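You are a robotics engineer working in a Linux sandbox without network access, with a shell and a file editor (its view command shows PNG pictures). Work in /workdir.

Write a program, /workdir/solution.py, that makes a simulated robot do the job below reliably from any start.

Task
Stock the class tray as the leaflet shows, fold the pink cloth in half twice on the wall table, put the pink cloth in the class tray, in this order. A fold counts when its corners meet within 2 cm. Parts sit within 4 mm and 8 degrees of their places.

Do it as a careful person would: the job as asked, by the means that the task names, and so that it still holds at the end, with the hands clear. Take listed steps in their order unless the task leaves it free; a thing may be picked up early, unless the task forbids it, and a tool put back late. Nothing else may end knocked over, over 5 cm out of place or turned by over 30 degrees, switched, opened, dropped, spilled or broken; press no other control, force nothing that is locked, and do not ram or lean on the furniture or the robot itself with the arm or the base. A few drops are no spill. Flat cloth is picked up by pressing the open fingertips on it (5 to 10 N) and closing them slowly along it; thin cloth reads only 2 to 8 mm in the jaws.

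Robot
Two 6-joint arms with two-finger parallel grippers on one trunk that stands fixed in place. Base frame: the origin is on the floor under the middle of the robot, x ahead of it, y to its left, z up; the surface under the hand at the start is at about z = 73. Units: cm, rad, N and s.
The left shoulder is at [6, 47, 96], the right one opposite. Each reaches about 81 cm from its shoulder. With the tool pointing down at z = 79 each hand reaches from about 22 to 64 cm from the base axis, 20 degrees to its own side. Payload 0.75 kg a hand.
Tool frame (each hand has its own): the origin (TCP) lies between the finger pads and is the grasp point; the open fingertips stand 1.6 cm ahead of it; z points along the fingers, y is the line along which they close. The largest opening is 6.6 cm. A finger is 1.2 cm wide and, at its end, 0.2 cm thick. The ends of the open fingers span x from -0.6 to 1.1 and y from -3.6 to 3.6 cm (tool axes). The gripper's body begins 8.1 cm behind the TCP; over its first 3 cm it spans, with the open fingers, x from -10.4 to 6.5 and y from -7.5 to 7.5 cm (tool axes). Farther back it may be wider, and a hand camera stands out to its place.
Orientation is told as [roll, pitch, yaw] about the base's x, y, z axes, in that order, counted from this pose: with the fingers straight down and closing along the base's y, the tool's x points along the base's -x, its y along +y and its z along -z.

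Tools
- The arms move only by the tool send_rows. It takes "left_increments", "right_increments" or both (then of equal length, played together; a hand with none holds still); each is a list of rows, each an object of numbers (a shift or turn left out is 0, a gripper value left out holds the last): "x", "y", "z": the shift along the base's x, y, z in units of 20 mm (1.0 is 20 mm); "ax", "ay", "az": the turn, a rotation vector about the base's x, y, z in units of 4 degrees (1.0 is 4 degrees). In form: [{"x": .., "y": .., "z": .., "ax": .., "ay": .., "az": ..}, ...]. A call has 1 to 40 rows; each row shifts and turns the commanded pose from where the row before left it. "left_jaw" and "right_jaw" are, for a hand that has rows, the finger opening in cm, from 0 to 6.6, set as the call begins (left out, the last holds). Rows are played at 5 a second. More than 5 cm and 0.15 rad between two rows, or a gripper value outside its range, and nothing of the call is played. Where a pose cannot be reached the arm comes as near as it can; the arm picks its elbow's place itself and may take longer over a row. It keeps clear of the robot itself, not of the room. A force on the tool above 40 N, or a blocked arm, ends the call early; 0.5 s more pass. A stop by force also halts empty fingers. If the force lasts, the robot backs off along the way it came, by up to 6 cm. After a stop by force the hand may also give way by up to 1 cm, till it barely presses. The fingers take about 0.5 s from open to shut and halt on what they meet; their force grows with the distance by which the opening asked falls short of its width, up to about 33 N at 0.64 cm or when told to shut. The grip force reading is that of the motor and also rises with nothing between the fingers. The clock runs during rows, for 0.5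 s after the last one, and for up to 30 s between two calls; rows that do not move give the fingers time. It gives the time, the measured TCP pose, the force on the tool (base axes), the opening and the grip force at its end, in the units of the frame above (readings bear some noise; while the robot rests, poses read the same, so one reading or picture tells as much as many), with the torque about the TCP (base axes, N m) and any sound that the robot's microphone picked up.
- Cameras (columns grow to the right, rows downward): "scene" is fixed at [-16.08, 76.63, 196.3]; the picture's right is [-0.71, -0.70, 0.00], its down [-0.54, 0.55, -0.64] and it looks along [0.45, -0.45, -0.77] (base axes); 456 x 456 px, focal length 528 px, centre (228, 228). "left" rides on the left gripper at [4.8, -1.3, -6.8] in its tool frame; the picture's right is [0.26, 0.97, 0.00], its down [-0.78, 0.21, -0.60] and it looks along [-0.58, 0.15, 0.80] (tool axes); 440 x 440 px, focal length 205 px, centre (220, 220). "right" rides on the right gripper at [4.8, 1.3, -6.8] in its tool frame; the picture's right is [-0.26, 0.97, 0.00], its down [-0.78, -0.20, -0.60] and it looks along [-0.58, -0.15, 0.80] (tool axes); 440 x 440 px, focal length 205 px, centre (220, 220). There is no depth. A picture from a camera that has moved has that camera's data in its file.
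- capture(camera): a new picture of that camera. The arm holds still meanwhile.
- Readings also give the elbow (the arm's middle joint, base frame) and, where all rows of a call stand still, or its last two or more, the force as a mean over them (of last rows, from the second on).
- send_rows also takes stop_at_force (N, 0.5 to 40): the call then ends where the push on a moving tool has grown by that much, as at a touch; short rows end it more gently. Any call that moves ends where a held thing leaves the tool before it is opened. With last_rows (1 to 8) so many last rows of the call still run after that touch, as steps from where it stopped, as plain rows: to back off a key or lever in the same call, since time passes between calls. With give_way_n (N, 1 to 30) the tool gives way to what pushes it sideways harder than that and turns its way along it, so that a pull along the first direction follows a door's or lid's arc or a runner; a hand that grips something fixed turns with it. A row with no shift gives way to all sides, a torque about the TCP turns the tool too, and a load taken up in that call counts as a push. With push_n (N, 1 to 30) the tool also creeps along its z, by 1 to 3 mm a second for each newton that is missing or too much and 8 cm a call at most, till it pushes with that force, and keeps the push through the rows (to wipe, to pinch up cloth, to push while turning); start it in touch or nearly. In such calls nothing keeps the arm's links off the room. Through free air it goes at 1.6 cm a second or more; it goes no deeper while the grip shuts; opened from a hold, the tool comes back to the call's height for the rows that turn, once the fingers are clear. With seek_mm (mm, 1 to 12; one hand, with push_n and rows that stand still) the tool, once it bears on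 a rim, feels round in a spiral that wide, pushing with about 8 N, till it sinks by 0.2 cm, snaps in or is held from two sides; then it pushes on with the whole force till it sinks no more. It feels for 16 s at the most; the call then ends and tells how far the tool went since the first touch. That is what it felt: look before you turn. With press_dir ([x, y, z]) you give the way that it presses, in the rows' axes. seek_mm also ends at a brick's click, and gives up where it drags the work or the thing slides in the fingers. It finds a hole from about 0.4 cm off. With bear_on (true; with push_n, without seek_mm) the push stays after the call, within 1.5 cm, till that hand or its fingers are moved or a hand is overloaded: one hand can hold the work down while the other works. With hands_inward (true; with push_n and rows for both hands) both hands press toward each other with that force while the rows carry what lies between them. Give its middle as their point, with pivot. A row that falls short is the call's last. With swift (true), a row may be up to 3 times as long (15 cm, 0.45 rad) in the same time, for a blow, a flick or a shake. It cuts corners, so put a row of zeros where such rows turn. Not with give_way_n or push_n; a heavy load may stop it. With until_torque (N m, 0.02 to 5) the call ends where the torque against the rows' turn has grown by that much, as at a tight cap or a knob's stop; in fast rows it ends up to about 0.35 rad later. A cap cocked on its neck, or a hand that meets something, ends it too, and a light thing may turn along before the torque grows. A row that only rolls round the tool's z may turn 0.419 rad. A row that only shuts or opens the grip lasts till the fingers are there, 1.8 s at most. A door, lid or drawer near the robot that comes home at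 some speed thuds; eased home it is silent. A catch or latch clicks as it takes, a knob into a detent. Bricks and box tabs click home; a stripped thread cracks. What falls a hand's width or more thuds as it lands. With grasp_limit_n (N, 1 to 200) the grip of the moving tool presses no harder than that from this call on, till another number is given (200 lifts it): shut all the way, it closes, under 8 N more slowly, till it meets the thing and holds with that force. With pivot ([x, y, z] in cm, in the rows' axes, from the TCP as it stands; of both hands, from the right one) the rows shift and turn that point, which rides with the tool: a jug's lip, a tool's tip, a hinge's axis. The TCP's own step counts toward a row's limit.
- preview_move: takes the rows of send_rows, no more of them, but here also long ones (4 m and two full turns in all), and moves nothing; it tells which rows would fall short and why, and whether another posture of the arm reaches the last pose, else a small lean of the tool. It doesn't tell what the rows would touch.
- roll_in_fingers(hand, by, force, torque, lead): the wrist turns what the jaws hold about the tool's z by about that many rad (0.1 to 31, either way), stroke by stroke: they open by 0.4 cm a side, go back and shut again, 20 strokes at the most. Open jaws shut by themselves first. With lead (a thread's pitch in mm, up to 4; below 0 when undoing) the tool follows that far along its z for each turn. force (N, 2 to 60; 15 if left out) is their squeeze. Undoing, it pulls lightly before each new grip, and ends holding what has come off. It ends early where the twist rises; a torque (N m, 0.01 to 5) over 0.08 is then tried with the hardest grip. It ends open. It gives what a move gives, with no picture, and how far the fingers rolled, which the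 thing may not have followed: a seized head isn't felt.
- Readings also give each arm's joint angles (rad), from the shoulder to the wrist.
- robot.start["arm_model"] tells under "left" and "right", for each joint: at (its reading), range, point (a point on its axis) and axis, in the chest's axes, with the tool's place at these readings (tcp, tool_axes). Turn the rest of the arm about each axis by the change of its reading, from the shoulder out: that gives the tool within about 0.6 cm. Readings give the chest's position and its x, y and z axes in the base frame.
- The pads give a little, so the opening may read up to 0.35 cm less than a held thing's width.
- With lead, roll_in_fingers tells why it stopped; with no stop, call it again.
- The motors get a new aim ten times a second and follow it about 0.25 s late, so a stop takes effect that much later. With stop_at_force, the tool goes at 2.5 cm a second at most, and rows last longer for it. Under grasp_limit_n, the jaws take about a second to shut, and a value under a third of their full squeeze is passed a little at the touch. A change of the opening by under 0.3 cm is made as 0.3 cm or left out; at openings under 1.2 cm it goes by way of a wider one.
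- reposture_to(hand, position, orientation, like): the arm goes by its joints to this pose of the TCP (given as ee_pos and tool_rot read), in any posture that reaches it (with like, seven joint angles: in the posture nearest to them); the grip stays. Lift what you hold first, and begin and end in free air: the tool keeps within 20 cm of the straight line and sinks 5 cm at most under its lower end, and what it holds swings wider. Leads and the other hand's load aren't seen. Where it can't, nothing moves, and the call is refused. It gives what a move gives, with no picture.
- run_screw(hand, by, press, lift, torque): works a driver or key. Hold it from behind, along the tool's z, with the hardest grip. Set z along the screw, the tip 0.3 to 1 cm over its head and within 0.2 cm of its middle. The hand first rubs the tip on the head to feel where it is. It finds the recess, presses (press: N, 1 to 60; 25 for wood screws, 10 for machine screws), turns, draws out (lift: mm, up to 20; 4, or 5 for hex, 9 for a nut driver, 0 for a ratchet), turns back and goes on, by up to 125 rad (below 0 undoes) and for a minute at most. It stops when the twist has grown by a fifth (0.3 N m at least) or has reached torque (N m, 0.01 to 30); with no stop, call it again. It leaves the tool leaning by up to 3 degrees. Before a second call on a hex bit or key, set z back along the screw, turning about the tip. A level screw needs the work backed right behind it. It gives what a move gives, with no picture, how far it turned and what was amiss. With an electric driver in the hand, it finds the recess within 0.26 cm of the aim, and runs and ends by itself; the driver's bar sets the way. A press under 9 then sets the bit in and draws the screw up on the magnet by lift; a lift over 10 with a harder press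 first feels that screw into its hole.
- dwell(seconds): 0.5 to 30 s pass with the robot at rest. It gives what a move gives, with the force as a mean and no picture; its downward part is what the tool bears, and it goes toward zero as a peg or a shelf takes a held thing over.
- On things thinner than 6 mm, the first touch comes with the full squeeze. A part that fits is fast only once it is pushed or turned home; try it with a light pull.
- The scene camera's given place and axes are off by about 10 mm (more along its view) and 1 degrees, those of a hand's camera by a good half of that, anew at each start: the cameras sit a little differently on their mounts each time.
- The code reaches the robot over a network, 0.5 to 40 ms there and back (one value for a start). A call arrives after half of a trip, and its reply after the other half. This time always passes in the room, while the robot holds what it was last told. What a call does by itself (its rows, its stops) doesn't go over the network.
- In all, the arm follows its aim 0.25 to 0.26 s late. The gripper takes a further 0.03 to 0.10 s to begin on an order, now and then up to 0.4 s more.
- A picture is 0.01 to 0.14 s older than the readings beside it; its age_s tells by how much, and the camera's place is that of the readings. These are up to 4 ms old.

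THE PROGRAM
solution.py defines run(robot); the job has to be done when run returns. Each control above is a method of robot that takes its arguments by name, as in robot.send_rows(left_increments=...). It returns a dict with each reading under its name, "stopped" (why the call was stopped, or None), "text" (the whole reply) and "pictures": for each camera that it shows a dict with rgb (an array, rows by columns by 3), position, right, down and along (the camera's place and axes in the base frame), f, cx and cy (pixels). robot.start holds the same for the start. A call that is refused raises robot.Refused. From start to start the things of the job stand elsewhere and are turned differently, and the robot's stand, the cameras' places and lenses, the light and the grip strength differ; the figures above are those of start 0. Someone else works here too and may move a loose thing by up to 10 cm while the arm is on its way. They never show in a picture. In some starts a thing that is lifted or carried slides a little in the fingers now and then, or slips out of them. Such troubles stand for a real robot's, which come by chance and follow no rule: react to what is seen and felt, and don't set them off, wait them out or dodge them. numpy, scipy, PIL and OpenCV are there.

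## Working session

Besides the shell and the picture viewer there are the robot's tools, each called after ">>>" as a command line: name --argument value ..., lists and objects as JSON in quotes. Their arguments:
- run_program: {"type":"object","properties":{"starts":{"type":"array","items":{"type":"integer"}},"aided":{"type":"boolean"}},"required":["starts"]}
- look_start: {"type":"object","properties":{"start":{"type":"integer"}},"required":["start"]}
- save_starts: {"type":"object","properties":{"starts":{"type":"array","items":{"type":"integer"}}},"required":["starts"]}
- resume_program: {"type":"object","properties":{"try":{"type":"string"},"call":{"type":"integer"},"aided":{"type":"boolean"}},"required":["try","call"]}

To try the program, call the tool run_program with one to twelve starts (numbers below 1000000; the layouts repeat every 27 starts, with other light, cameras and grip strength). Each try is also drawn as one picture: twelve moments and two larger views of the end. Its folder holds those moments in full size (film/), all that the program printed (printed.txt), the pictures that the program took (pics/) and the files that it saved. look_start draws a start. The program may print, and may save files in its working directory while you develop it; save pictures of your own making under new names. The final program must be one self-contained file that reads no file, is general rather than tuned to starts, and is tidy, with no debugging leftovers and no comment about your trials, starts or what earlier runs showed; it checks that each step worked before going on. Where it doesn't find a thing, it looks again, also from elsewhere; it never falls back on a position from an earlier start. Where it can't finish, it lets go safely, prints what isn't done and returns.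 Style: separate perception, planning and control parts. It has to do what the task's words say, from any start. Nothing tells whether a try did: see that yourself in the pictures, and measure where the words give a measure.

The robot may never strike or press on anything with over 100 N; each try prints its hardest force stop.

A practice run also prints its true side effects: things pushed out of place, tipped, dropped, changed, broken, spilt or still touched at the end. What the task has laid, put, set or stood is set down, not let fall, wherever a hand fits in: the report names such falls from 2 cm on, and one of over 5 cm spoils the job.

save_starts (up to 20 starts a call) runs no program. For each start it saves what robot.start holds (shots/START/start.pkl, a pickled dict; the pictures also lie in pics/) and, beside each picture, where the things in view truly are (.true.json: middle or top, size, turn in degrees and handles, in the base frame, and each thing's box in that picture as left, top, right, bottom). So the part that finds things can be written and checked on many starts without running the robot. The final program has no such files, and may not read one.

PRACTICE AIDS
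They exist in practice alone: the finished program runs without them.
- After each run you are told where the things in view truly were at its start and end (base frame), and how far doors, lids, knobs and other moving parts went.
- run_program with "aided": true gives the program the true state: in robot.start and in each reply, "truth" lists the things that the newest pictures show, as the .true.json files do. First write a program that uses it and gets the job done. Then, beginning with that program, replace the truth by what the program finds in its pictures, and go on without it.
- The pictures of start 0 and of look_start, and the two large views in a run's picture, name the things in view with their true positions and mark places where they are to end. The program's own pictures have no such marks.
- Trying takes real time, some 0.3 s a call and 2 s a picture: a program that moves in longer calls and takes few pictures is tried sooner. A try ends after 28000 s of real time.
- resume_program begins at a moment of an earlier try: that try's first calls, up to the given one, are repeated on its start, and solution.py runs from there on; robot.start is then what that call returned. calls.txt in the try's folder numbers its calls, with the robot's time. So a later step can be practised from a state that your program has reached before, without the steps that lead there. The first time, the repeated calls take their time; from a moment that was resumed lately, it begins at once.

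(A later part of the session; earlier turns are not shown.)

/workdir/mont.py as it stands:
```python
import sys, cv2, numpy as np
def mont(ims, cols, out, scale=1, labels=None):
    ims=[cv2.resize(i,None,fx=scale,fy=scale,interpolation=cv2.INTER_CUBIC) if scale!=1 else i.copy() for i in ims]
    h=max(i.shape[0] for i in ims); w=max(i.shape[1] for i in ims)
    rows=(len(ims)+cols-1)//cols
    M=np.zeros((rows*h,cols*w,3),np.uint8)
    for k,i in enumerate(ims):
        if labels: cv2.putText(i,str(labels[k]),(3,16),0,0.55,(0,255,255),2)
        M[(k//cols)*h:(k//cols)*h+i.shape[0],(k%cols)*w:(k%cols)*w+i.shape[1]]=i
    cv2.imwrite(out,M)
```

```bash
cd /workdir && cat src/p_job.py src/q_stock.py
```

```text
# ======================================================================================
# The job: getting to know the room
# ======================================================================================

# Looks for the left hand: x, y, z, then turn from the radial direction, lean and roll in degrees.
CLOTH_LOOKS = [(32, 14, 100, 0, 0, 20), (36, 4, 102, 0, 10, 55), (42, -2, 100, 0, 25, 20), (45, 0, 96, 35, 25, -35),
               (40, 8, 90, -30, 10, 70), (38, 12, 90, 0, -10, -20), (28, 20, 88, 0, 25, 0)]
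PART_LOOKS = [(35, 30, 95, 15, -15, 0), (35, 48, 95, -17, -15, 0), (44, 54, 94, -25, -20, 0), (44, 39, 94, -3, -20, 0),
              (44, 24, 94, 16, -20, 0), (54, 24, 94, 10, -5, 0), (54, 39, 94, -5, -5, 0), (54, 54, 94, -23, -5, 0),
              (60, 50, 92, -18, 10, 0), (60, 34, 92, -2, 10, 0)]
TRAY_LOOKS = [(36, 32, 100, 0, 0, 15), (48, 32, 98, 0, -10, 25)]
PARKING = (36, 42, 98, 0, 0, 0)


def look_pose(arm, x, y, z, turn, lean, roll):
    """A pose given for the left hand; the right one takes its mirror image."""
    side = -arm.kinematics.sign
    place = np.array([x, side * y, z])
    azimuth = bearing(place - arm.kinematics.shoulder) + side * radians(turn)
    return Pose(place, tool_axes(azimuth, radians(lean), side * radians(roll)))


class Station:
    """The two arms and what they know of the room."""

    def __init__(self, robot):
        self.robot = robot
        self.left, self.right = self.arms = Arm(robot, "left"), Arm(robot, "right")
        self.left.other, self.right.other = self.right, self.left
        self.room = None

    def travel(self, arm, goal, load=None, jaw=None):
        """Go through free air to above the goal, once the other hand is out of the way."""
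        other = arm.other
        if norm(other.pose.p - goal.p) < 33 and other.pose.p[1] * other.kinematics.sign > -25:
            self.park(other)
        self.go(arm, goal, load, jaw)

    def go(self, arm, goal, load=None, jaw=None):
        if jaw is not None and raised(arm.pose).p[2] > arm.pose.p[2] + 0.5:
            arm.move(raised(arm.pose))
        if arm.q[WRIST] < 0.08:
            self.unfold_wrist(arm)
        route = plan_route(arm.kinematics, self.room, arm.pose, goal, load) if self.room else [goal]
        if not arm.move(*route, step=3.5 if load else 4.5, jaw=jaw):
            raise Trouble(f"the {arm.side} hand was stopped on its way")
        if norm(arm.pose.p - route[-1].p) > 2.0:
            say('  SHORT', arm.side, arm.pose.p - route[-1].p, arm.q)  #D
            arm.move(route[-1])
        arm.renew_aim()

    @staticmethod
    def unfold_wrist(arm):
        """Bend the wrist back to its usual side, high above the table."""
        q = arm.kinematics.inverse(arm.pose.shifted(8 * UP))
        arm.move(arm.pose.shifted(8 * UP))
        say('  UNFOLD', arm.side, arm.q)  #D
        arm.jump(arm.kinematics.forward(np.r_[q[:3], 0.0, 0.6, 0.0]))

    def park(self, arm):
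        self.travel(arm, look_pose(arm, *PARKING))

    def release(self, arm, opening):
        arm.jaws(opening, 3)
        arm.load = None
        arm.move(raised(arm.pose), step=2.0)

    def let_go(self):
        """Empty both hands and lift them clear; a part that is still held is first lowered onto what is below it."""
        for arm in self.arms:
            if arm.load and arm.width > 1.0:
                drop = distances(self.room.floors(), arm.load.moved(arm.pose).hull()).min()
                arm.move(arm.pose.shifted(-max(drop - 0.3, 0) * UP), step=1.0, stop_at_force=20)
            if arm.width < 6.0 or raised(arm.pose).p[2] > arm.pose.p[2] + 0.5:
                self.release(arm, min(arm.width + 2.0, 6.6))

    def looks(self, arm, places, load=None):
        views = []
        for place in places:
            self.travel(arm, look_pose(arm, *place), load, None if load else 6.6)
            view = arm.look()
            views.append(view.without([load.moved(view.tool)]) if load else view)
        return views

    def calibrate(self, arm):
        """Find the hand camera's mount and the arm's joint offsets; gives the views and the cloth's corners."""
        shots = []
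        for place in CLOTH_LOOKS:
            self.travel(arm, look_pose(arm, *place), jaw=6.6)
            shots.append((arm.picture(), arm.read, arm.q))
        self.park(arm)
        camera = arm.camera
        camera.find_mount([shot[0] for shot in shots], [shot[1] for shot in shots], arm.width)
        camera.gains = table_gains([camera.view(picture, q, arm.offsets, arm.width) for picture, _, q in shots])
        views = [camera.view(picture, q, arm.offsets, arm.width) for picture, _, q in shots]
        arm.offsets, corners, _ = find_offsets(camera, views)
        return views, corners

    def get_to_know_room(self):
        for arm in self.arms:
            arm.jump(look_pose(arm, *PARKING))
        views, corners = map(list, zip(*[self.calibrate(arm) for arm in self.arms]))
        corners[1] = min((np.roll(corners[1], k, 0) for k in range(4)), key=lambda c: norm(c - corners[0]))
        turns = waist_offsets([arm.kinematics.shoulder for arm in self.arms], corners)
        for arm, turn, own in zip(self.arms, turns, views):
            arm.offsets[0] = turn * arm.kinematics.sign
            for view in own:
                arm.camera.place(view, arm.offsets)
        cloth_views = views[0] + views[1]
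        part_views = self.looks(self.left, PART_LOOKS) + views[0]
        low, high = find_table(part_views)
        self.room = room = Room(low, high, find_board(part_views, low, high), find_leaflet(cloth_views + part_views[:7], low, high))
        self.look_for_tray()
        self.note_cloth(cloth_views)
        self.search(leaflet_parts(), part_views, low + [0, 55, 0], high)

    def note_cloth(self, views):
        """Note where the open cloth lies; false if its four edges are not seen."""
        corners = find_cloth(views)
        say('  cloth', corners[:, :2].ravel(), tcloth())  #D
        if np.isnan(corners).any():
            return False
        self.room.cloth, self.room.spots = corners, flat_spots(views, corners)
        return True

    def look_for_cloth(self):
        views = []
        for places in (CLOTH_LOOKS[:2], CLOTH_LOOKS[2:5]):
            for arm in self.arms[::-1]:
                views += self.looks(arm, places)
            if self.note_cloth(views):
                return
        raise Trouble("the cloth is not lying open on the table")

    def search(self, parts, views, low, high):
        low, high = np.maximum(low, self.room.low) - 1, np.minimum(high, self.room.high) + 1
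        floors = (TABLE_Z, TABLE_Z + BOARD_TOP)
        maps = {kind: likely_places(views, kind, low, high, floors) for kind in {part.kind for part in parts}}
        for part in parts:
            found = find_part(part, maps[part.kind], views)
            if found:
                self.room.parts[part.colour] = found

    def look_for(self, part, near):
        """Search round the place where a part was last, then all over the table."""
        room = self.room
        points = [room.low + [x, y, 0] for y in (85, 60, 40, 15) for x in (12, 34)]
        if near is not None:
            points = [near] + sorted(points, key=lambda point: norm(point - near))
        for point in points:
            arm, views = min(self.arms, key=lambda arm: norm(arm.kinematics.shoulder - point)), []
            for pose in looks_round(arm.kinematics, room, point):
                self.travel(arm, pose, jaw=6.6)
                views.append(arm.look())
                dbg(arm, 'search', None)  #D
            if views:
                self.search([part], views, point - 17, point + 17)
            say('  searched', part, point, room.parts.get(part.colour) and room.parts[part.colour].centre)  #D
            if part.colour in room.parts:
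                return
        raise Trouble(f"the {part} is nowhere to be seen")

    def look_for_tray(self, load=None):
        views = self.looks(self.right, TRAY_LOOKS, load)
        tray = find_tray(views, self.room.stocked, self.room.low, self.room.high)
        if tray is None:
            raise Trouble("the tray is nowhere to be seen")
        self.room.tray = tray
# ======================================================================================
# The job: stocking the tray
# ======================================================================================

DIP_JOINTS = [WAIST, SHOULDER, WRIST]
SEARCH_PATTERN = [(0, 0), (0, 0), (-0.15, 0), (0.15, 0), (0, 0.15), (0, -0.15), (0, 0), (-0.25, 0), (0.25, 0)]


class Stocker:
    """Brings the parts to the tray; the left hand sets each down for the right one in the middle of the table."""

    def __init__(self, station):
        self.station, self.room = station, station.room
        self.left, self.right = station.arms
        self.last_seen = None

    def stock(self, part):
        self.last_seen, troubles = None, []
        for _ in range(14):
            if part.colour not in self.room.parts:
                self.station.look_for(part, self.last_seen)
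            try:
                if self.advance(self.room.parts[part.colour]):
                    return
            except Trouble as trouble:
                say('TROUBLE', G['r'].n, part, trouble)  #D
                troubles.append(str(trouble))
                self.room.parts.pop(part.colour, None)
                self.station.let_go()
                if len(troubles) > 5:
                    break
        raise Trouble(troubles[-1] if troubles else f"the {part} could not be stood up")

    def advance(self, part):
        """Take the part one step nearer to its place; true once it sits there."""
        room, self.last_seen = self.room, part.centre
        if room.is_seated(part):
            room.stocked.append(room.parts.pop(part.colour))
            return True
        if part.upright:
            grasp = plan_carry(self.right.kinematics, room, part, [(0, room.seated(part))], release_heights(part))
            if grasp.pose:
                held = self.pick(self.right, part, grasp)
                return held is not None and self.insert(held)
        goals = self.relay(part)
        arm, grasp = min(((arm, plan_carry(arm.kinematics, room, part, goals)) for arm in self.station.arms),
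                         key=lambda choice: choice[1].cost)
        if grasp.pose is None:
            raise Trouble(f"no hand can get at the {part}")
        held = self.pick(arm, part, grasp)
        if held:
            self.put_down(arm, goals)
        return False

    def relay(self, part):
        """Spools catch in cloth, so they go beside it; tubes and pots go on it, where they cannot roll."""
        if part.kind is SPOOL:
            return relay_goals(part, bare_spot(self.room)[0])
        return relay_goals(part, relay_spot(self.room, [arm.kinematics.shoulder for arm in self.station.arms], part))

    def sight(self, arm, part, radius):
        view = arm.look()
        seen = refit_part(part, view, radius)
        dbg(arm, 'sight', seen or part)  #D
        if seen is None:
            raise Trouble(f"the {part} is not where it was")
        return seen if seen.upright else with_cap_found(seen, [view])

    def pick(self, arm, part, grasp):
        """Take a part and lift it a little; gives it in the tool's frame, or None if the grasp needs new thought."""
        say('pick', arm.side, part, part.centre, part.axis, desc(grasp))  #D
        self.station.travel(arm, grasp.pose.shifted(-5 * grasp.pose.R[:, 2]), jaw=6.6)
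        seen = self.sight(arm, part, 3.0)
        if norm(seen.centre - part.centre) > 1.2 or seen.axis @ part.axis < 0.95:
            self.room.parts[part.colour] = seen
            return None
        pose = grasp.pose.shifted(seen.centre - part.centre)
        arm.move(raised(pose), pose.shifted(3.0 * UP), step=2.0, jaw=grasp.opening)
        seen = self.sight(arm, seen, 1.5)
        pose = grasp.pose.turned(np.cross(part.axis, seen.axis) * (not part.upright), part.centre).shifted(seen.centre - part.centre)
        arm.move(pose.shifted(0.15 * UP), step=1.2)
        for _ in range(2):
            if norm(arm.pose(PAD) - pose(PAD)) > 0.18:
                arm.nudge(PAD, pose(PAD))
        say('  at', arm.pose.p - pose.p)  #D
        arm.jaws(0.0, 6, grasp_limit_n=7)
        arm.jaws(0.0, grasp_limit_n=200)
        say('  width', arm.width, arm.reply[arm.side + '_gripper_force'], arm.pose.p - pose.p)  #D
        held = seen.moved(arm.pose.inverse())
        if not (self.holds(arm, part) and arm.move(arm.pose.shifted(2 * UP), step=1.0)):
            raise Trouble(f"the fingers did not get hold of the {part}")
        arm.load = replace(held, centre=held.centre * [1, 0, 1], axis=unit(held.axis * [1, 0, 1]))
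        del self.room.parts[part.colour]
        return arm.load

    @staticmethod
    def holds(arm, part):
        return abs(arm.width - 2 * part.kind.radius + 0.2) < 0.45

    def carry(self, arm, pose):
        try:
            self.station.travel(arm, pose, arm.load)
        finally:
            self.last_seen = arm.pose.p

    def feel(self, arm, screens=()):
        """Look at the held part, except where things may hide it; gives the view."""
        if not self.holds(arm, arm.load):
            raise Trouble(f"the {arm.load} slipped out of the fingers")
        view = arm.look()
        found = refit_held(arm.load, view.without(screens))
        dbg(arm, 'held', found.moved(view.tool), norm(found.centre - arm.load.centre), found.centre)  #D
        if found.fit > 0.35:
            arm.load = found
        return view

    def put_down(self, arm, goals):
        """Set the held part down without pressing on it."""
        for _ in range(3):
            release = plan_release(arm.kinematics, self.room, arm.load, goals)
            if release.pose is None:
                raise Trouble(f"the {arm.load} cannot be set down as it is held")
            goal = arm.load.moved(release.pose)
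            self.carry(arm, release.pose)
            arm.move(release.pose.shifted(2.5 * UP), step=2.0)
            self.feel(arm)
            pose = min(holding_poses(arm.load, goal), key=lambda pose: pose.gap(release.pose)[1])
            if pose.gap(release.pose)[1] < 0.15:
                break
        arm.move(pose.shifted(0.9 * UP), step=1.0)
        middle = arm.load.centre
        for _ in range(3):
            above = (arm.pose(middle) - goal.centre)[2]
            if above > 0.35:
                arm.nudge(middle, arm.pose(middle) - (above - 0.2) * UP)
        say('  down', arm.pose.p - pose.p, arm.force)  #D
        self.room.parts[goal.colour] = replace(goal, centre=arm.pose(middle) - (arm.pose(middle) - goal.centre) * UP)
        self.station.release(arm, release.opening)

    def refit_tray(self, view, stock, reaches):
        """False if the tray is not where it was."""
        tray = fit_tray(self.room.tray, stock, view.without(self.room.parts.values()), reaches)
        if tray.fit > 0.4:
            self.room.tray = tray
        dbgtray(self.right, tray)  #D
        return tray.fit > 0.4

    def survey(self, reaches=(10, 6, 4, 3, 2, 2), screens=()):
        """Look at the part in the right hand and at the tray behind it."""
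        view = self.feel(self.right, screens)
        return self.refit_tray(view.without([self.right.load.moved(view.tool)]), self.room.stocked, reaches)

    def insert(self, part):
        """Bring the held part into its place; true if it is seen to sit there."""
        arm, room = self.right, self.room
        for aside in SEARCH_PATTERN:
            release = self.hover(part)
            if release.pose is None:
                break
            if self.line_up(aside) and self.dip():
                self.lower(part.place[2] + max((release.pose(arm.load.foot) - room.seated(part).foot)[2], 0.25))
                self.station.release(arm, release.opening)
                return self.check_seat(part)
        self.put_down(arm, self.relay(part))
        return False

    def foot_miss(self):
        """Where the held part's foot is, from the middle of its mouth, in the tray's axes."""
        return self.room.tray.pose.local(self.right.pose(self.right.load.foot)) - mouth_of(self.right.load)

    def lean(self):
        return norm(np.cross(self.right.pose.R @ self.right.load.axis, self.room.tray.pose.R[:, 2]))

    def hover(self, part):
        """Hold the part upright just above its mouth, in a way that will let the fingers go; gives that release."""
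        arm, room, height = self.right, self.room, 0.9
        for _ in range(8):
            release = plan_release(arm.kinematics, room, arm.load, [(0, room.seated(part))], release_heights(part), arm.pose)
            miss = self.foot_miss()
            say('  hover', part, miss, 'lean', degrees(self.lean()), desc(release))  #D
            if release.pose is None:
                break
            turn = arm.pose.gap(release.pose)[1]
            if norm(miss[:2]) < 0.8 and 0.4 < miss[2] < 1.6 and self.lean() < 0.045 and turn < 0.2:
                return release
            if miss[2] < 0.4 and norm(miss[:2]) < 3:
                arm.move(arm.pose.shifted((1.4 - miss[2]) * UP), step=1.0)
            if norm(miss[:2]) > 3 or turn > 0.3:
                self.carry(arm, release.pose)
                if not self.survey((20, 14, 10, 8, 6, 4, 3, 2, 2)):
                    self.station.look_for_tray(arm.load)
            else:
                pose = release.pose.shifted(room.tray.pose(mouth_of(part) + height * UP) - release.pose(arm.load.foot))
                arm.move(pose.shifted(0.8 * UP), pose, step=1.5)
                self.survey()
                height += np.clip(0.9 - self.foot_miss()[2], -0.3, 0.7)
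        return Move()

    def line_up(self, aside):
        """Shift the part until a turn of the shoulder alone would lead its foot into the mouth."""
        arm = self.right
        for _ in range(4):
            for attempt in range(4):
                if self.foot_miss()[2] < 0.15 or self.lean() > 0.075:
                    return False
                turns = arm.turns_to(arm.load.foot, self.room.tray.pose(mouth_of(arm.load) + [*aside, 0]), DIP_JOINTS)
                turns[SHOULDER] = 0.0
                off = norm(arm.kinematics.forward(arm.q + arm.offsets + turns)(arm.load.foot) - arm.pose(arm.load.foot))
                say('    off', off)  #D
                if off < (0.06 if attempt else 0.1):
                    break
                arm.turn(turns)
            if attempt == 0:
                break
            self.survey()
        return True

    def dip(self):
        """Lower the lined-up part; true if its foot is seen to have entered the mouth."""
        arm, part, tray = self.right, self.right.load, self.room.tray.pose
        slant = arm.turns_to(part.foot, tray(mouth_of(part) - 0.4 * UP), DIP_JOINTS) * np.eye(6)[SHOULDER]
        onward = arm.turns_to(part.foot, arm.pose(part.foot) - 0.55 * UP, DIP_JOINTS)
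        arm.turn(slant / 3, slant * 2 / 3, slant, slant, slant + onward, free=False)
        say('  dipped', self.foot_miss(), arm.force)  #D
        if self.foot_miss()[2] > 0.15 or -0.6 < self.foot_miss()[2] < -0.2:
            arm.turn(onward, 1.5 * onward, free=False)
        cup = replace(part, centre=tray(mouth_of(part) + (0.2 - part.kind.half) * UP), axis=tray.R[:, 2])
        self.survey(screens=[] if part.kind is SPOOL else [cup])
        miss = self.foot_miss()
        say('  PECK', part.kind.name, miss, 'IN' if miss[2] < -0.4 and norm(miss[:2]) < 0.55 else 'blocked', arm.force)  #D
        return miss[2] < -0.4 and norm(miss[:2]) < 0.55

    def lower(self, level):
        """Slide the part down its hole or peg until its foot is at this level of the tray."""
        arm, tray = self.right, self.room.tray.pose
        now = arm.load.moved(arm.pose)
        start = arm.pose.turned(np.cross(now.axis, tray.R[:, 2]), now.foot).shifted(tray(np.r_[now.place[:2], level]) - now.foot)
        for _ in range(6):
            height = tray.local(arm.pose(arm.load.foot))[2]
            if height < level + 0.25:
                return
            arm.move(start.shifted(max(height - 2.0 - level, 0) * tray.R[:, 2]), step=0.7)
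            say('  lower', tray.local(arm.pose(arm.load.foot)) - [*arm.load.place[:2], level], arm.force)  #D
            if tray.local(arm.pose(arm.load.foot))[2] > height - 0.1:
                return

    def check_seat(self, part):
        room, view = self.room, self.right.look()
        G['part'] = room.seated(part); G['t'] = None  #D
        self.refit_tray(view.without([room.seated(part)]), room.stocked, (12, 8, 6, 4, 3, 2, 2))
        seen = fit_part(room.seated(part), [view], [8, 8, 8, 40, 40, 40], (4, 3, 2, 2))
        dbg(self.right, 'seated', seen, room.tray.pose.local(seen.foot) - part.place, part_quality(seen, [view]));dbgtray(self.right, room.tray)  #D
        if part_quality(seen, [view]) < 0.15 or not room.is_seated(seen):
            raise Trouble(f"the {part} did not go home")
        room.stocked.append(part)
        return True
```

```bash
cd /workdir && cat exp/dbg.py exp/s2.py src/c_cloth.py build.py
```

```text
import pickle,os,time
np.set_printoptions(precision=2,suppress=True,linewidth=170)
OUT=open('out.txt','w');G={}
def say(*a): print(*[f'{x:.2f}' if isinstance(x,float) else x for x in a],file=OUT,flush=True)
class Rec:
    def __init__(s,robot): s.r=robot; s.start=robot.start; s.Refused=robot.Refused; s.truth=robot.start.get('truth'); s.n=0; G['r']=s; s.t=0
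    def __getattr__(s,name):
        def call(**k):
            if s.n>G.get('limit',900): raise RuntimeError('call limit')
            r=getattr(s.r,name)(**k); s.n+=1
            if name=='capture': s.truth=r.get('truth')
            else:
                s.t=r.get('t',s.t)
                if r.get('stopped'): say('STOP',s.n,r['stopped'][:200])
            return r
        return call
_look=Arm.look
def look(s):
    G['v']=v=_look(s);G['im']=None;return v
Arm.look=look
def canvas():
    if G.get('im') is None: G['im']=cv2.resize(np.clip(G['v'].rgb,0,255).astype(np.uint8)[...,::-1],None,fx=2,fy=2,interpolation=cv2.INTER_CUBIC)
    return G['im']
def dots(pts,col):
    v=G['v'];u=v.project(pts);im=canvas()
    for p in u[v.sees(u)]: cv2.circle(im,tuple(np.round((p*2+.5)*4).astype(int).tolist()),5,col,-1,cv2.LINE_AA,2)
    cv2.imwrite(f"d{G['r'].n:04d}.jpg",im[::-1,::-1],[cv2.IMWRITE_JPEG_QUALITY,92])
def truth(name): return [t for t in G['r'].truth or [] if name in t['name']]
def dbg(arm,tag,part,*more):
    v=G['v'];G['part']=part
    pickle.dump(dict(rgb=v.rgb.astype(np.float16),cam=(v.camera.p,v.camera.R),tool=(v.tool.p,v.tool.R),free=v.free,f=v.f,part=part and (part.colour,part.centre,part.axis),tag=tag,truth=G['r'].truth),open(f"v{G['r'].n:04d}.pkl",'wb'))
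    if part is None: return dots(np.array([[0,0,300.]]),(0,0,0))
    dots(part_outline(part,v.camera.p)[0],(0,255,0))
    t=G['t']=min(truth(part.kind.name),key=lambda t:norm(t['centre']-part.centre),default=None)
    say(' ',G['r'].n,tag,part.centre,f'fit {part.fit:.2f}',*more,*(('t-e',t['centre']-part.centre,t['tilt']) if t else ()))
def dbgtray(arm,tray):
    dots(tray.pose(tray.edges(tray.pose.local(G['v'].camera.p),G['room'].stocked)[0]),(0,0,255))
    T=[t for t in truth('class tray') if 'centre' in t]
    if T and G.get('t'):
        P=Pose([*T[0]['centre'][:2],73],rot_z(radians(T[0]['yaw']+90)))
        say('    REL',G['part'].kind.name,P.local(G['t']['centre'])-tray.pose.local(G['part'].centre),T[0]['centre'][:2],T[0]['yaw'],f'{tray.fit:.2f}')
def desc(m):
    if m.pose is None: return 'NONE'
    z=m.pose.R[:,2];return f"cost {m.cost:.1f} lean {degrees(acos(-z[2])):.0f} az {degrees(bearing(z)):.0f} open {m.opening:.1f}"
def run(robot):
    robot=Rec(robot);t0=time.time()
    try: go(robot)
    except Exception:
        import traceback;say(traceback.format_exc()[-700:])
    say('end',robot.n,robot.t,time.time()-t0,time.process_time())
def own():
    t=truth('cloth');return np.array(t[0]['own_corners']) if t else None
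def fm(c): return ' | '.join(' '.join(f'{v:.1f}' for v in p) for p in c)+f" spread {norm(c[:,None]-c,axis=2).max():.1f}"
def tcloth(): return None if own() is None else fm(own())
def dbgcloth(tag,c):
    ok=~np.isnan(c).any(1);dots(np.vstack([edge_points([G['v']])[0],[[0,0,300.]]]),(255,0,0))
    if ok.sum()>1: dots(np.vstack([np.linspace(a,b,30) for a,b in zip(c[ok],np.roll(c[ok],1,0))]),(0,255,0))
    say(' ',G['r'].n,tag,c[:,:2].ravel(),'T',tcloth())
def dbghang(tag,plan,R,L):
    dots(np.array([plan.origin+plan.open_corner(R.pose)]),(0,255,0));c=own()
    say(' ',G['r'].n,tag,'' if c is None else fm(c-plan.origin),*(('pred',plan.open_corner(R.pose),'lean',degrees(atan2(R.pose.R[1,2],-R.pose.R[2,2]))) if tag=='hang' else ('L',L.pose(TIP)-plan.origin,L.width,'R',R.pose(TIP)-plan.origin)))
def go(robot):
    no=int(os.getcwd().split('start')[-1])
    st=Station(robot);st.get_to_know_room();G['room']=r=st.room
    say('room',robot.n,r.low,r.tray and r.tray.fit,len(r.parts),np.degrees(st.left.offsets),np.degrees(st.right.offsets))
    S=Stocker(st);F=Folder(st);P=leaflet_parts()
    F.clear_front_strip()
    if no<270:
        for p in P:
            try: S.stock(p);say('DONE',p,robot.n,robot.t,tcloth())
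            except Trouble as t: say('FAILED',p,t);return
    c=F.fold();say('DONE fold',robot.n)
    F.stow(c);say('DONE stow',robot.n)
    st.let_go()
# ======================================================================================
# Perception: the cloth, and the arms' joint offsets from its edges
# ======================================================================================

CLOTH_Z = TABLE_Z + 0.12


def cloth_mask(view, least=1500):
    red, blue = chroma(view.rgb)
    pink = (red > 0.28) & (red < 1.15) & (blue > 0.02) & (blue < red * 0.85) & (view.rgb[..., 0] > 55)
    mask = cv2.morphologyEx(pink.astype(np.uint8), cv2.MORPH_OPEN, np.ones((3, 3)))
    _, labels, stats, _ = cv2.connectedComponentsWithStats(mask)
    return (mask & (stats[:, cv2.CC_STAT_AREA] >= least)[labels]).astype(np.uint8)


def cloth_outline(view):
    """Pixels on the cloth's outline, with the outward normals."""
    pixels, normals = [np.zeros((0, 2))], [np.zeros((0, 2))]
    for contour in cv2.findContours(cloth_mask(view), cv2.RETR_EXTERNAL, cv2.CHAIN_APPROX_NONE)[0]:
        line = contour[:, 0].astype(float)
        along = unit(np.roll(line, -5, 0) - np.roll(line, 5, 0))
        pixels.append(line[::4])
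        normals.append((along[:, ::-1] * [-1, 1])[::4])
    pixels, normals = np.vstack(pixels), np.vstack(normals)
    seen = view.sees(pixels) & view.sees(pixels + 4 * normals)
    pixels, normals = pixels[seen], normals[seen]
    if not len(pixels):
        return pixels, normals
    profiles = view.profiles(pixels, normals, 3)
    offsets, strength = peaks(rises(profiles[..., 1] - profiles[..., 0]))
    clean = (strength > 5) & (profiles[:, -1].mean(1) > 0.4 * profiles[:, 0].mean(1))
    return (pixels + normals * offsets[:, None])[clean], normals[clean]


def table_gains(views):
    """Colour gains that make the table top round the cloth neutral."""
    colours = []
    for view in views:
        pixels, normals = cloth_outline(view)
        colours.append(view.sample(pixels + 5 * normals))
    colours = np.vstack(colours)
    return 1 / np.median(colours / colours.mean(1, keepdims=True), 0)


def find_offsets(camera, views):
    """The joint offsets that make the open cloth's four edges agree in all views, and its corners."""
    outlines = [cloth_outline(view) for view in views]
    points = [view.on_level(pixels, CLOTH_Z) for view, (pixels, _) in zip(views, outlines)]
    tangents = [unit(view.on_level(pixels + normals[:, ::-1] * [-1, 1], CLOTH_Z) - p)
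                for view, (pixels, normals), p in zip(views, outlines, points)]
    facing = np.concatenate([np.arctan2(t[:, 0], -t[:, 1]) for t in tangents])
    if len(facing) < 200:
        raise Trouble("the cloth is not in sight")
    yaw = np.angle(np.exp(4j * facing).sum()) / 4
    sides = np.round((facing - yaw) / (pi / 2)).astype(int) % 4
    usable = np.cos(4 * (facing - yaw)) > 0.3
    if min(np.bincount(sides[usable], minlength=4)) < 10:
        raise Trouble("an edge of the cloth is not in sight")
    points = np.vstack(points)
    middle = np.median(points, 0)
    ranges = np.concatenate([norm(v.on_level(o[0], CLOTH_Z) - v.camera.p, axis=1) for v, o in zip(views, outlines)])
    angles = yaw + np.arange(4) * pi / 2
    spans = [np.median((points[usable & (sides == k)] - middle) @ heading(angles[k])) for k in range(4)]

    def misses(x):
        for view in views:
            camera.place(view, x[:6])
        flat = np.vstack([view.on_level(pixels, CLOTH_Z) for view, (pixels, _) in zip(views, outlines)]) - middle
        across = flat[:, 0] * np.cos(x[6:10])[sides] + flat[:, 1] * np.sin(x[6:10])[sides] - x[10:][sides]
        return (across * views[0].f / ranges)[usable]

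    x = np.r_[np.zeros(6), angles, spans]
    stiffness = np.r_[200, 60, 60, 60, 60, 20, np.full(4, 1.0), np.full(4, 0.01)]
    start = x.copy()
    for scale in (12, 6, 3, 1.5, 0.8, 0.8):
        now = misses(x)
        slopes = np.stack([(misses(x + 1e-4 * e) - now) / 1e-4 for e in np.eye(14)], 1)
        x += robust_step(slopes, -now, np.ones(len(now)), scale, stiffness, start - x)
    spread = np.median(abs(misses(x)))
    lines = np.c_[np.cos(x[6:10]), np.sin(x[6:10])]
    corners = [np.r_[np.linalg.solve(lines[[k - 1, k]], x[10:][[k - 1, k]]), 0] + middle for k in range(4)]
    return x[:6], np.array(corners), spread


def waist_offsets(shoulders, corners):
    """The turn of each arm about its waist that makes both see the cloth in the same place."""
    swing = [np.cross(UP, c - shoulder)[:, :2].ravel() for shoulder, c in zip(shoulders, corners)]
    apart = (corners[1] - corners[0])[:, :2].ravel()
    return np.linalg.lstsq(np.c_[swing[0], -swing[1]], apart, rcond=None)[0]


def edge_points(views):
    """Points on the cloth's outline on the table, with their outward directions."""
    points, facing = [], []
    for view in views:
        pixels, normals = cloth_outline(view)
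        flat = view.on_level(pixels, CLOTH_Z)
        along = unit(view.on_level(pixels + normals[:, ::-1] * [-1, 1], CLOTH_Z) - flat)
        points.append(flat)
        facing.append(np.cross(UP, along))
    return np.vstack(points), np.vstack(facing)


def find_cloth(views):
    """The cloth's corners, anticlockwise from the near right one; not a number where an edge is not seen."""
    points, facing = edge_points(views)
    lines = np.full((4, 3), np.nan)
    yaw = np.angle(np.exp(4j * np.arctan2(facing[:, 1], facing[:, 0])).sum()) / 4
    for k in range(4):
        normal = heading(yaw + pi + k * pi / 2)
        along, side = np.cross(UP, normal), points[facing @ normal > 0.87]
        if len(side) >= 6:
            middle = np.median(side, 0)
            shift, slope = robust_step(np.c_[np.ones(len(side)), (side - middle) @ along], (side - middle) @ normal,
                                       np.ones(len(side)), 0.15, [0.01, 3.0], np.zeros(2))
            normal = normal - slope * along
            lines[k] = normal[0], normal[1], -normal @ middle - shift
    meetings = np.cross(lines, np.roll(lines, -1, 0))
    return np.c_[meetings[:, :2] / meetings[:, 2:], np.full(4, CLOTH_Z)]


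def cloth_size(corners):
    """Its depth and its width."""
    sides = norm(np.roll(corners, -1, 0) - corners, axis=1)
    return (sides[:2] + sides[2:]) / 2


import sys,glob
parts=sorted(glob.glob('/workdir/src/[a-w]_*.py'))
txt=''.join(open(p).read() for p in parts)
open('/workdir/lib.py','w').write(txt)
for e in sys.argv[1:]: txt+=open(e).read()
open('/workdir/solution.py','w').write(txt.rstrip()+'\n')

# undefined-name check
import symtable, builtins
_src=open('solution.py').read();_t=symtable.symtable(_src,'solution.py','exec')
_def={s.get_name() for s in _t.get_symbols() if s.is_assigned() or s.is_imported() or s.is_namespace()}|set(dir(builtins))
_used=set()
def _walk(t):
    for s in t.get_symbols():
        if s.is_referenced() and (s.is_global() or t is _t):
            _used.add(s.get_name())
            if s.get_name() not in _def: print('UNDEFINED',s.get_name(),'in',t.get_name())
    for c in t.get_children(): _walk(c)
_walk(_t)
if '-u' in sys.argv or len(sys.argv)==1: print('unused:',sorted(_def-set(dir(builtins))-_used))
```

```bash
cd /workdir && cat src/h_plan.py
```

```text
# ======================================================================================
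# Planning: grasps, places and routes
# ======================================================================================

TRAVEL_Z = TABLE_Z + 8.7
GRIP_HEIGHT = {SPOOL: -0.1, TUBE: 2.2, POT: 0.8}
MOUTHS = {SPOOL: Tray.PEG_TOP, TUBE: 2.76, POT: 1.83}
BEST_PITCH = {SPOOL: radians(20), TUBE: radians(35), POT: radians(30)}


def grid(xs, ys, zs):
    return np.stack(np.meshgrid(xs, ys, zs), -1).reshape(-1, 3)


@lru_cache
def hand_points(opening):
    """Points on the gripper, in its frame."""
    fingers = [grid(np.linspace(-0.5 - 0.3 * back, 1.05 + 0.17 * back, 4),
                    np.outer([-1, 1], opening / 2 + np.array([0, 0.3 + 0.41 * back])).ravel(), [1.6 - back])
               for back in (0, 0.5, 1, 1.5, 2, 2.6, 3.3, 4, 5, 6, 7, 8.3)]
    return np.vstack([*fingers,
                      grid([-2.6, 0, 2.6], np.linspace(-7.5, 7.5, 11), [-8.1, -11.1]),
                      grid([-10.4, -8, -5.5], [-2.5, 0, 2.5], [-8.1, -10.5, -13]),
                      grid([3.5, 5, 6.5], [-3, -1, 1, 3], [-6.5, -8.1, -10.5]),
                      grid([-4, 4], [-4, 0, 4], [-14, -17, -20, -23])])


class Room:
    """All that is known of the table and of what stands on it."""

    def __init__(self, low, high, board, leaflet):
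        self.low, self.high, self.board, self.leaflet = low, high, board, leaflet
        self.tray = self.cloth = self.spots = None
        self.parts, self.stocked = {}, []

    def seated(self, part):
        return replace(part, centre=self.tray.pose(part.place + part.kind.half * UP), axis=self.tray.pose.R[:, 2])

    def is_seated(self, part):
        miss = self.tray.pose.local(part.foot) - part.place
        return norm(miss[:2]) < 0.45 and abs(miss[2]) < 0.55 and part.axis[2] > 0.985

    def things(self, skip=None):
        loose = [part for part in self.parts.values() if skip is None or part.colour != skip.colour]
        return loose + [self.seated(part) for part in self.stocked]

    def floors(self):
        table = Box(Pose([0, 0, 0]), self.low - 5 * UP, self.high)
        return [table] + [thing.solids()[0] for thing in (self.board, self.tray) if thing]

    def obstacles(self, skip=None):
        origin = Pose([0, 0, 0])
        solids = [Box(origin, (self.high[0] - 0.3, -99, 0), (120, 99, 200)), Box(origin, (-30, -40, 0), (17, 40, 83))]
        solids += [self.leaflet] if self.leaflet else []
        solids += [solid for thing in (self.board, self.tray) if thing for solid in thing.solids()[1:]]
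        return solids + [solid for part in self.things(skip) for solid in part.solids()]


def distances(solids, points):
    low, high = points.min(0), points.max(0)
    near = [s for s in solids if norm(s.centre - np.clip(s.centre, low, high)) < s.size + 3]
    return np.min([s.distance(points) for s in near] + [np.full(len(points), 9.0)], 0)


def clearance(pose, opening, obstacles, floors=()):
    """The room round the hand, less an allowance that grows with the distance from the fingertips."""
    local = hand_points(opening)
    points, allowance = pose(local), 0.06 * (1.6 - local[:, 2])
    room = (distances(obstacles, points) - allowance).min()
    return -1.0 if floors and (distances(floors, points) - allowance).min() < 0 else room


def posture_cost(kinematics, pose):
    """How awkward a pose and the lift from it are for the arm; infinite if out of reach."""
    if pose.R[2, 2] > -0.55 or abs(pose.R[2, 1]) > 0.36:
        return np.inf
    lifted = pose.shifted(9 * UP)
    span = max(kinematics.wrist_range(pose), kinematics.wrist_range(lifted))
    if span > 59.7:
        return np.inf
    q = kinematics.inverse(pose)
    spare, bend = np.minimum(q - kinematics.LOW, kinematics.HIGH - q), min(q[4], kinematics.inverse(lifted)[4])
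    if spare.min() < 0.04 or bend < 0.1:
        return np.inf
    return (0.1 * max(span - 54, 0) ** 2 + 8 * np.maximum(0.3 - spare, 0).max() + 6 * max(0.35 - bend, 0)
            + 0.5 * q[3] ** 2 + 0.1 * q[5] ** 2 + 8 * pose.R[2, 1] ** 2)


def crowding_cost(room):
    return np.inf if room < -0.15 else 6 * max(1.2 - room, 0) ** 3


def axis_frame(axis):
    first, second = across(axis)
    return np.c_[first, second, axis]


def spins(part):
    """Frames with z along the part's axis; for a lying part, only those whose x is about vertical."""
    if part.upright:
        return [axis_frame(part.axis) @ rot_z(a) for a in np.radians(np.arange(0, 360, 10))]
    side = unit(np.cross(UP, part.axis))
    level = np.c_[np.cross(side, part.axis), side, part.axis]
    return [level @ rot_z(a) for a in np.radians([-20, -10, 0, 10, 20, 160, 170, 180, 190, 200])]


Move = namedtuple("Move", "cost pose opening", defaults=(np.inf, None, 0.0))


def best_move(moves):
    return min(moves, key=lambda move: move.cost, default=Move())


def plan_grasp(kinematics, room, part, pitch):
    """The best way to take a part with the fingers at this angle to its axis."""
    obstacles, floors, kind, moves = room.obstacles(part), room.floors(), part.kind, []
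    height = GRIP_HEIGHT[kind] if abs(pitch) < 1.0 else 0.0
    for frame in spins(part):
        axes = frame @ tool_axes(0, pitch)
        pose = Pose(part.centre + height * part.axis - axes @ PAD, axes)
        cost = posture_cost(kinematics, pose)
        if cost == np.inf:
            continue
        for spare in (2.1, 1.2):
            opening = min(2 * kind.radius + spare, 6.6)
            tips = np.vstack([pose(hand_points(width)[:16]) for width in (opening, 2 * kind.radius)])
            rise = max((0.75 if part.upright else 0.2) - distances(floors, tips).min(), 0)
            lifted = pose.shifted(rise * unit(UP - axes[2, 1] * axes[:, 1]))
            bite = (lifted(hand_points(0)[:16]) - part.centre)[:, 2].min() - (0.4 if part.upright else -0.2) * min(kind.half, 1)
            if bite < 0 or (part.upright and kind is not SPOOL):
                gap = clearance(lifted, opening, obstacles, floors)
                moves.append(Move(cost + crowding_cost(gap) + 0.8 * (2.1 - spare) + 0.5 * rise, lifted, opening))
    return best_move(moves)


def holding_poses(held, goal):
    """Tool poses that bring a held part (given in the tool's frame) to the goal."""
    frame = axis_frame(held.axis)
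    if not goal.upright:
        side = unit(np.cross(held.axis, np.cross([0, 1, 0], held.axis)))
        frame = np.c_[np.cross(side, held.axis), side, held.axis]
    return [Pose(goal.centre - spin @ frame.T @ held.centre, spin @ frame.T) for spin in spins(goal)]


def plan_release(kinematics, room, held, goals, heights=(0.0,), present=None):
    """The best pose for letting go at one of the goals (cost, part); the part may be let go a little high."""
    obstacles, moves = room.obstacles(held), []
    floors = [Box(floor.pose.shifted(-0.25 * UP), -floor.half, floor.half) for floor in room.floors()]
    for goal_cost, goal in goals:
        for pose in holding_poses(held, goal):
            cost = goal_cost + posture_cost(kinematics, pose)
            if present and norm(present.p - pose.p) < 12:
                cost += min(10 * present.gap(pose)[1], 2.0)
            for height, spare in product(heights, (2.1, 0.8)) if cost < np.inf else ():
                opening, raised = min(2 * held.kind.radius + spare, 6.6), pose.shifted(height * UP)
                gap = clearance(raised, opening, obstacles, floors)
                fall_cost = 2 * height + 40 * (height > 2)
                moves.append(Move(cost + crowding_cost(gap) + fall_cost + 0.3 * (2.1 - spare), raised, opening))
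    return best_move(moves)


def mouth_of(part):
    """Where the part's foot enters its cup or meets its peg, in the tray's frame."""
    return np.r_[part.place[:2], MOUTHS[part.kind]]


def release_heights(part):
    return (0.0, 0.6, 1.2, 1.7, 2.4) if part.kind is SPOOL else (0.0,)


def plan_carry(kinematics, room, part, goals, heights=(0.0,)):
    """The grasp that suits both where the part is and where it is to go."""
    moves = []
    for pitch in np.radians(np.arange(-20, 51, 5) if part.upright else np.arange(40, 141, 10)):
        grasp = plan_grasp(kinematics, room, part, pitch)
        cost = grasp.cost + 3 * (pitch - BEST_PITCH[part.kind]) ** 2 * part.upright
        if cost < best_move(moves).cost:
            release = plan_release(kinematics, room, part.moved(grasp.pose.inverse()), goals, heights)
            moves.append(grasp._replace(cost=cost + release.cost))
    return best_move(moves)


def relay_spot(room, shoulders, part):
    """A smooth, free spot on the cloth that both hands reach."""
    points, creases = room.spots
    span = np.max([norm((points - shoulder)[:, :2], axis=1) for shoulder in shoulders], 0)
    room_round = distances(room.obstacles(part), points + UP)
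    return points[np.argmin(span + 500 * creases + 3 * np.maximum(7 - room_round, 0))]


def bare_spot(room):
    """Where both hands reach the bare strip between the table's front edge and the cloth, and its width there."""
    near_edge, ys = room.cloth[[0, 3]], np.arange(-8.0, 5.0)
    widths = np.minimum(np.interp(ys, near_edge[:, 1], near_edge[:, 0]) - room.low[0], 9.0)
    best = np.argmax(np.minimum(widths, 7.0) - 0.03 * abs(ys + 2))
    return np.array([room.low[0] + widths[best] / 2 + 0.1, ys[best], TABLE_Z]), widths[best]


def relay_goals(part, spot):
    """Standing on the spot, or else lying there, best with the cap toward the robot."""
    goals = [(0.0, replace(part, centre=spot + part.kind.half * UP, axis=UP))]
    if not part.upright:
        goals += [(10 + 2 * turn ** 2, replace(part, centre=spot + part.kind.radius * UP, axis=heading(pi + turn)))
                  for turn in np.radians(np.arange(-180, 180, 20))]
    return goals


def looks_round(kinematics, room, point):
    """Poses from which the hand's camera sees the surroundings of a point from several sides."""
    away, poses = (point - kinematics.shoulder) * [1, 1, 0], []
    for short, aside in ((5, -8), (5, 8), (15, 5), (15, -5)):
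        azimuth = bearing(away) + aside / norm(away)
        for span in np.clip(norm(away) - short, 28, 60) - np.arange(0, 20, 3):
            lean = radians(np.interp(span, (50, 60), (-12, 15)))
            pose = Pose(kinematics.shoulder + span * heading(azimuth) - 4 * UP, tool_axes(azimuth, lean))
            if kinematics.reaches(pose) and clearance(pose, 6.6, room.obstacles()) > 1.5:
                poses.append(pose)
                break
    return poses


def raised(pose, load=None):
    """The pose, lifted until the hand and its load are above all that stands on the table."""
    points = hand_points(6.6) if load is None else np.vstack([hand_points(6.6), load.hull()])
    return pose.shifted(max(TRAVEL_Z - pose(points)[:, 2].min(), 0) * UP)


def plan_route(kinematics, room, start, goal, load=None):
    """Poses from above the start to above the goal, swung by the joints and drawn in where needed."""
    ends = [raised(start, load), raised(goal, load)]
    first, last = (kinematics.inverse(pose) for pose in ends)
    count = max(2, ceil(abs(last - first).max() / 0.15))
    obstacles, routes = room.obstacles(load), []
    for inward in (0, 5, 10, 16):
        route = []
        for share in np.arange(1, count) / count:
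            pose = kinematics.forward(first + share * (last - first))
            pull = inward * min(1, 3 * share, 3 - 3 * share) * unit((kinematics.shoulder - pose.p) * [1, 1, 0])
            route.append(raised(pose.shifted(pull), load))
        routes.append((min(min(clearance(pose, 6.6, obstacles) for pose in route), 1.0) - 0.01 * inward, route))
    return [ends[0], *max(routes, key=lambda route: route[0])[1], ends[1]]
```

```bash
cd /workdir && python build.py exp/dbg.py exp/s2.py && cat md.py && cat t20.py
```

```text
import sys,glob,cv2,numpy as np
from mont import mont
# md.py run cols size n1 n2 ...  (crop: c0 c1 c2 c3 through env)
import os
run,cols,size=sys.argv[1],int(sys.argv[2]),int(sys.argv[3]);ims=[];L=[]
crop=list(map(int,os.environ.get('CROP','0 880 0 880').split()))
for n in sys.argv[4:]:
    r=run
    if ':' in n: r,n=n.split(':')
    im=cv2.imread(f'runs/{r}/d{int(n):04d}.jpg')[crop[0]:crop[1],crop[2]:crop[3]];ims.append(cv2.resize(im,None,fx=size/im.shape[1],fy=size/im.shape[1],interpolation=cv2.INTER_AREA));L.append(n)
mont(ims,cols,'v/m.png',1,L)
import sys,glob,pickle,numpy as np
np.set_printoptions(precision=1,suppress=True,linewidth=200)
run=sys.argv[1];last=None
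for f in sorted(glob.glob(f'runs/{run}/v*.pkl')):
    n=int(f[-8:-4])
    if len(sys.argv)>2 and not int(sys.argv[2])<=n<=int(sys.argv[3]): continue
    d=pickle.load(open(f,'rb'))
    c=[t for t in d['truth'] or [] if 'cloth' in t['name']]
    if not c: continue
    c=np.array(c[0]['corners'])
    if last is None or abs(c-last).max()>0.25: print(n,d['tag'],d['part'] and d['part'][0],d['tool'][0],c.ravel())
    last=c
```

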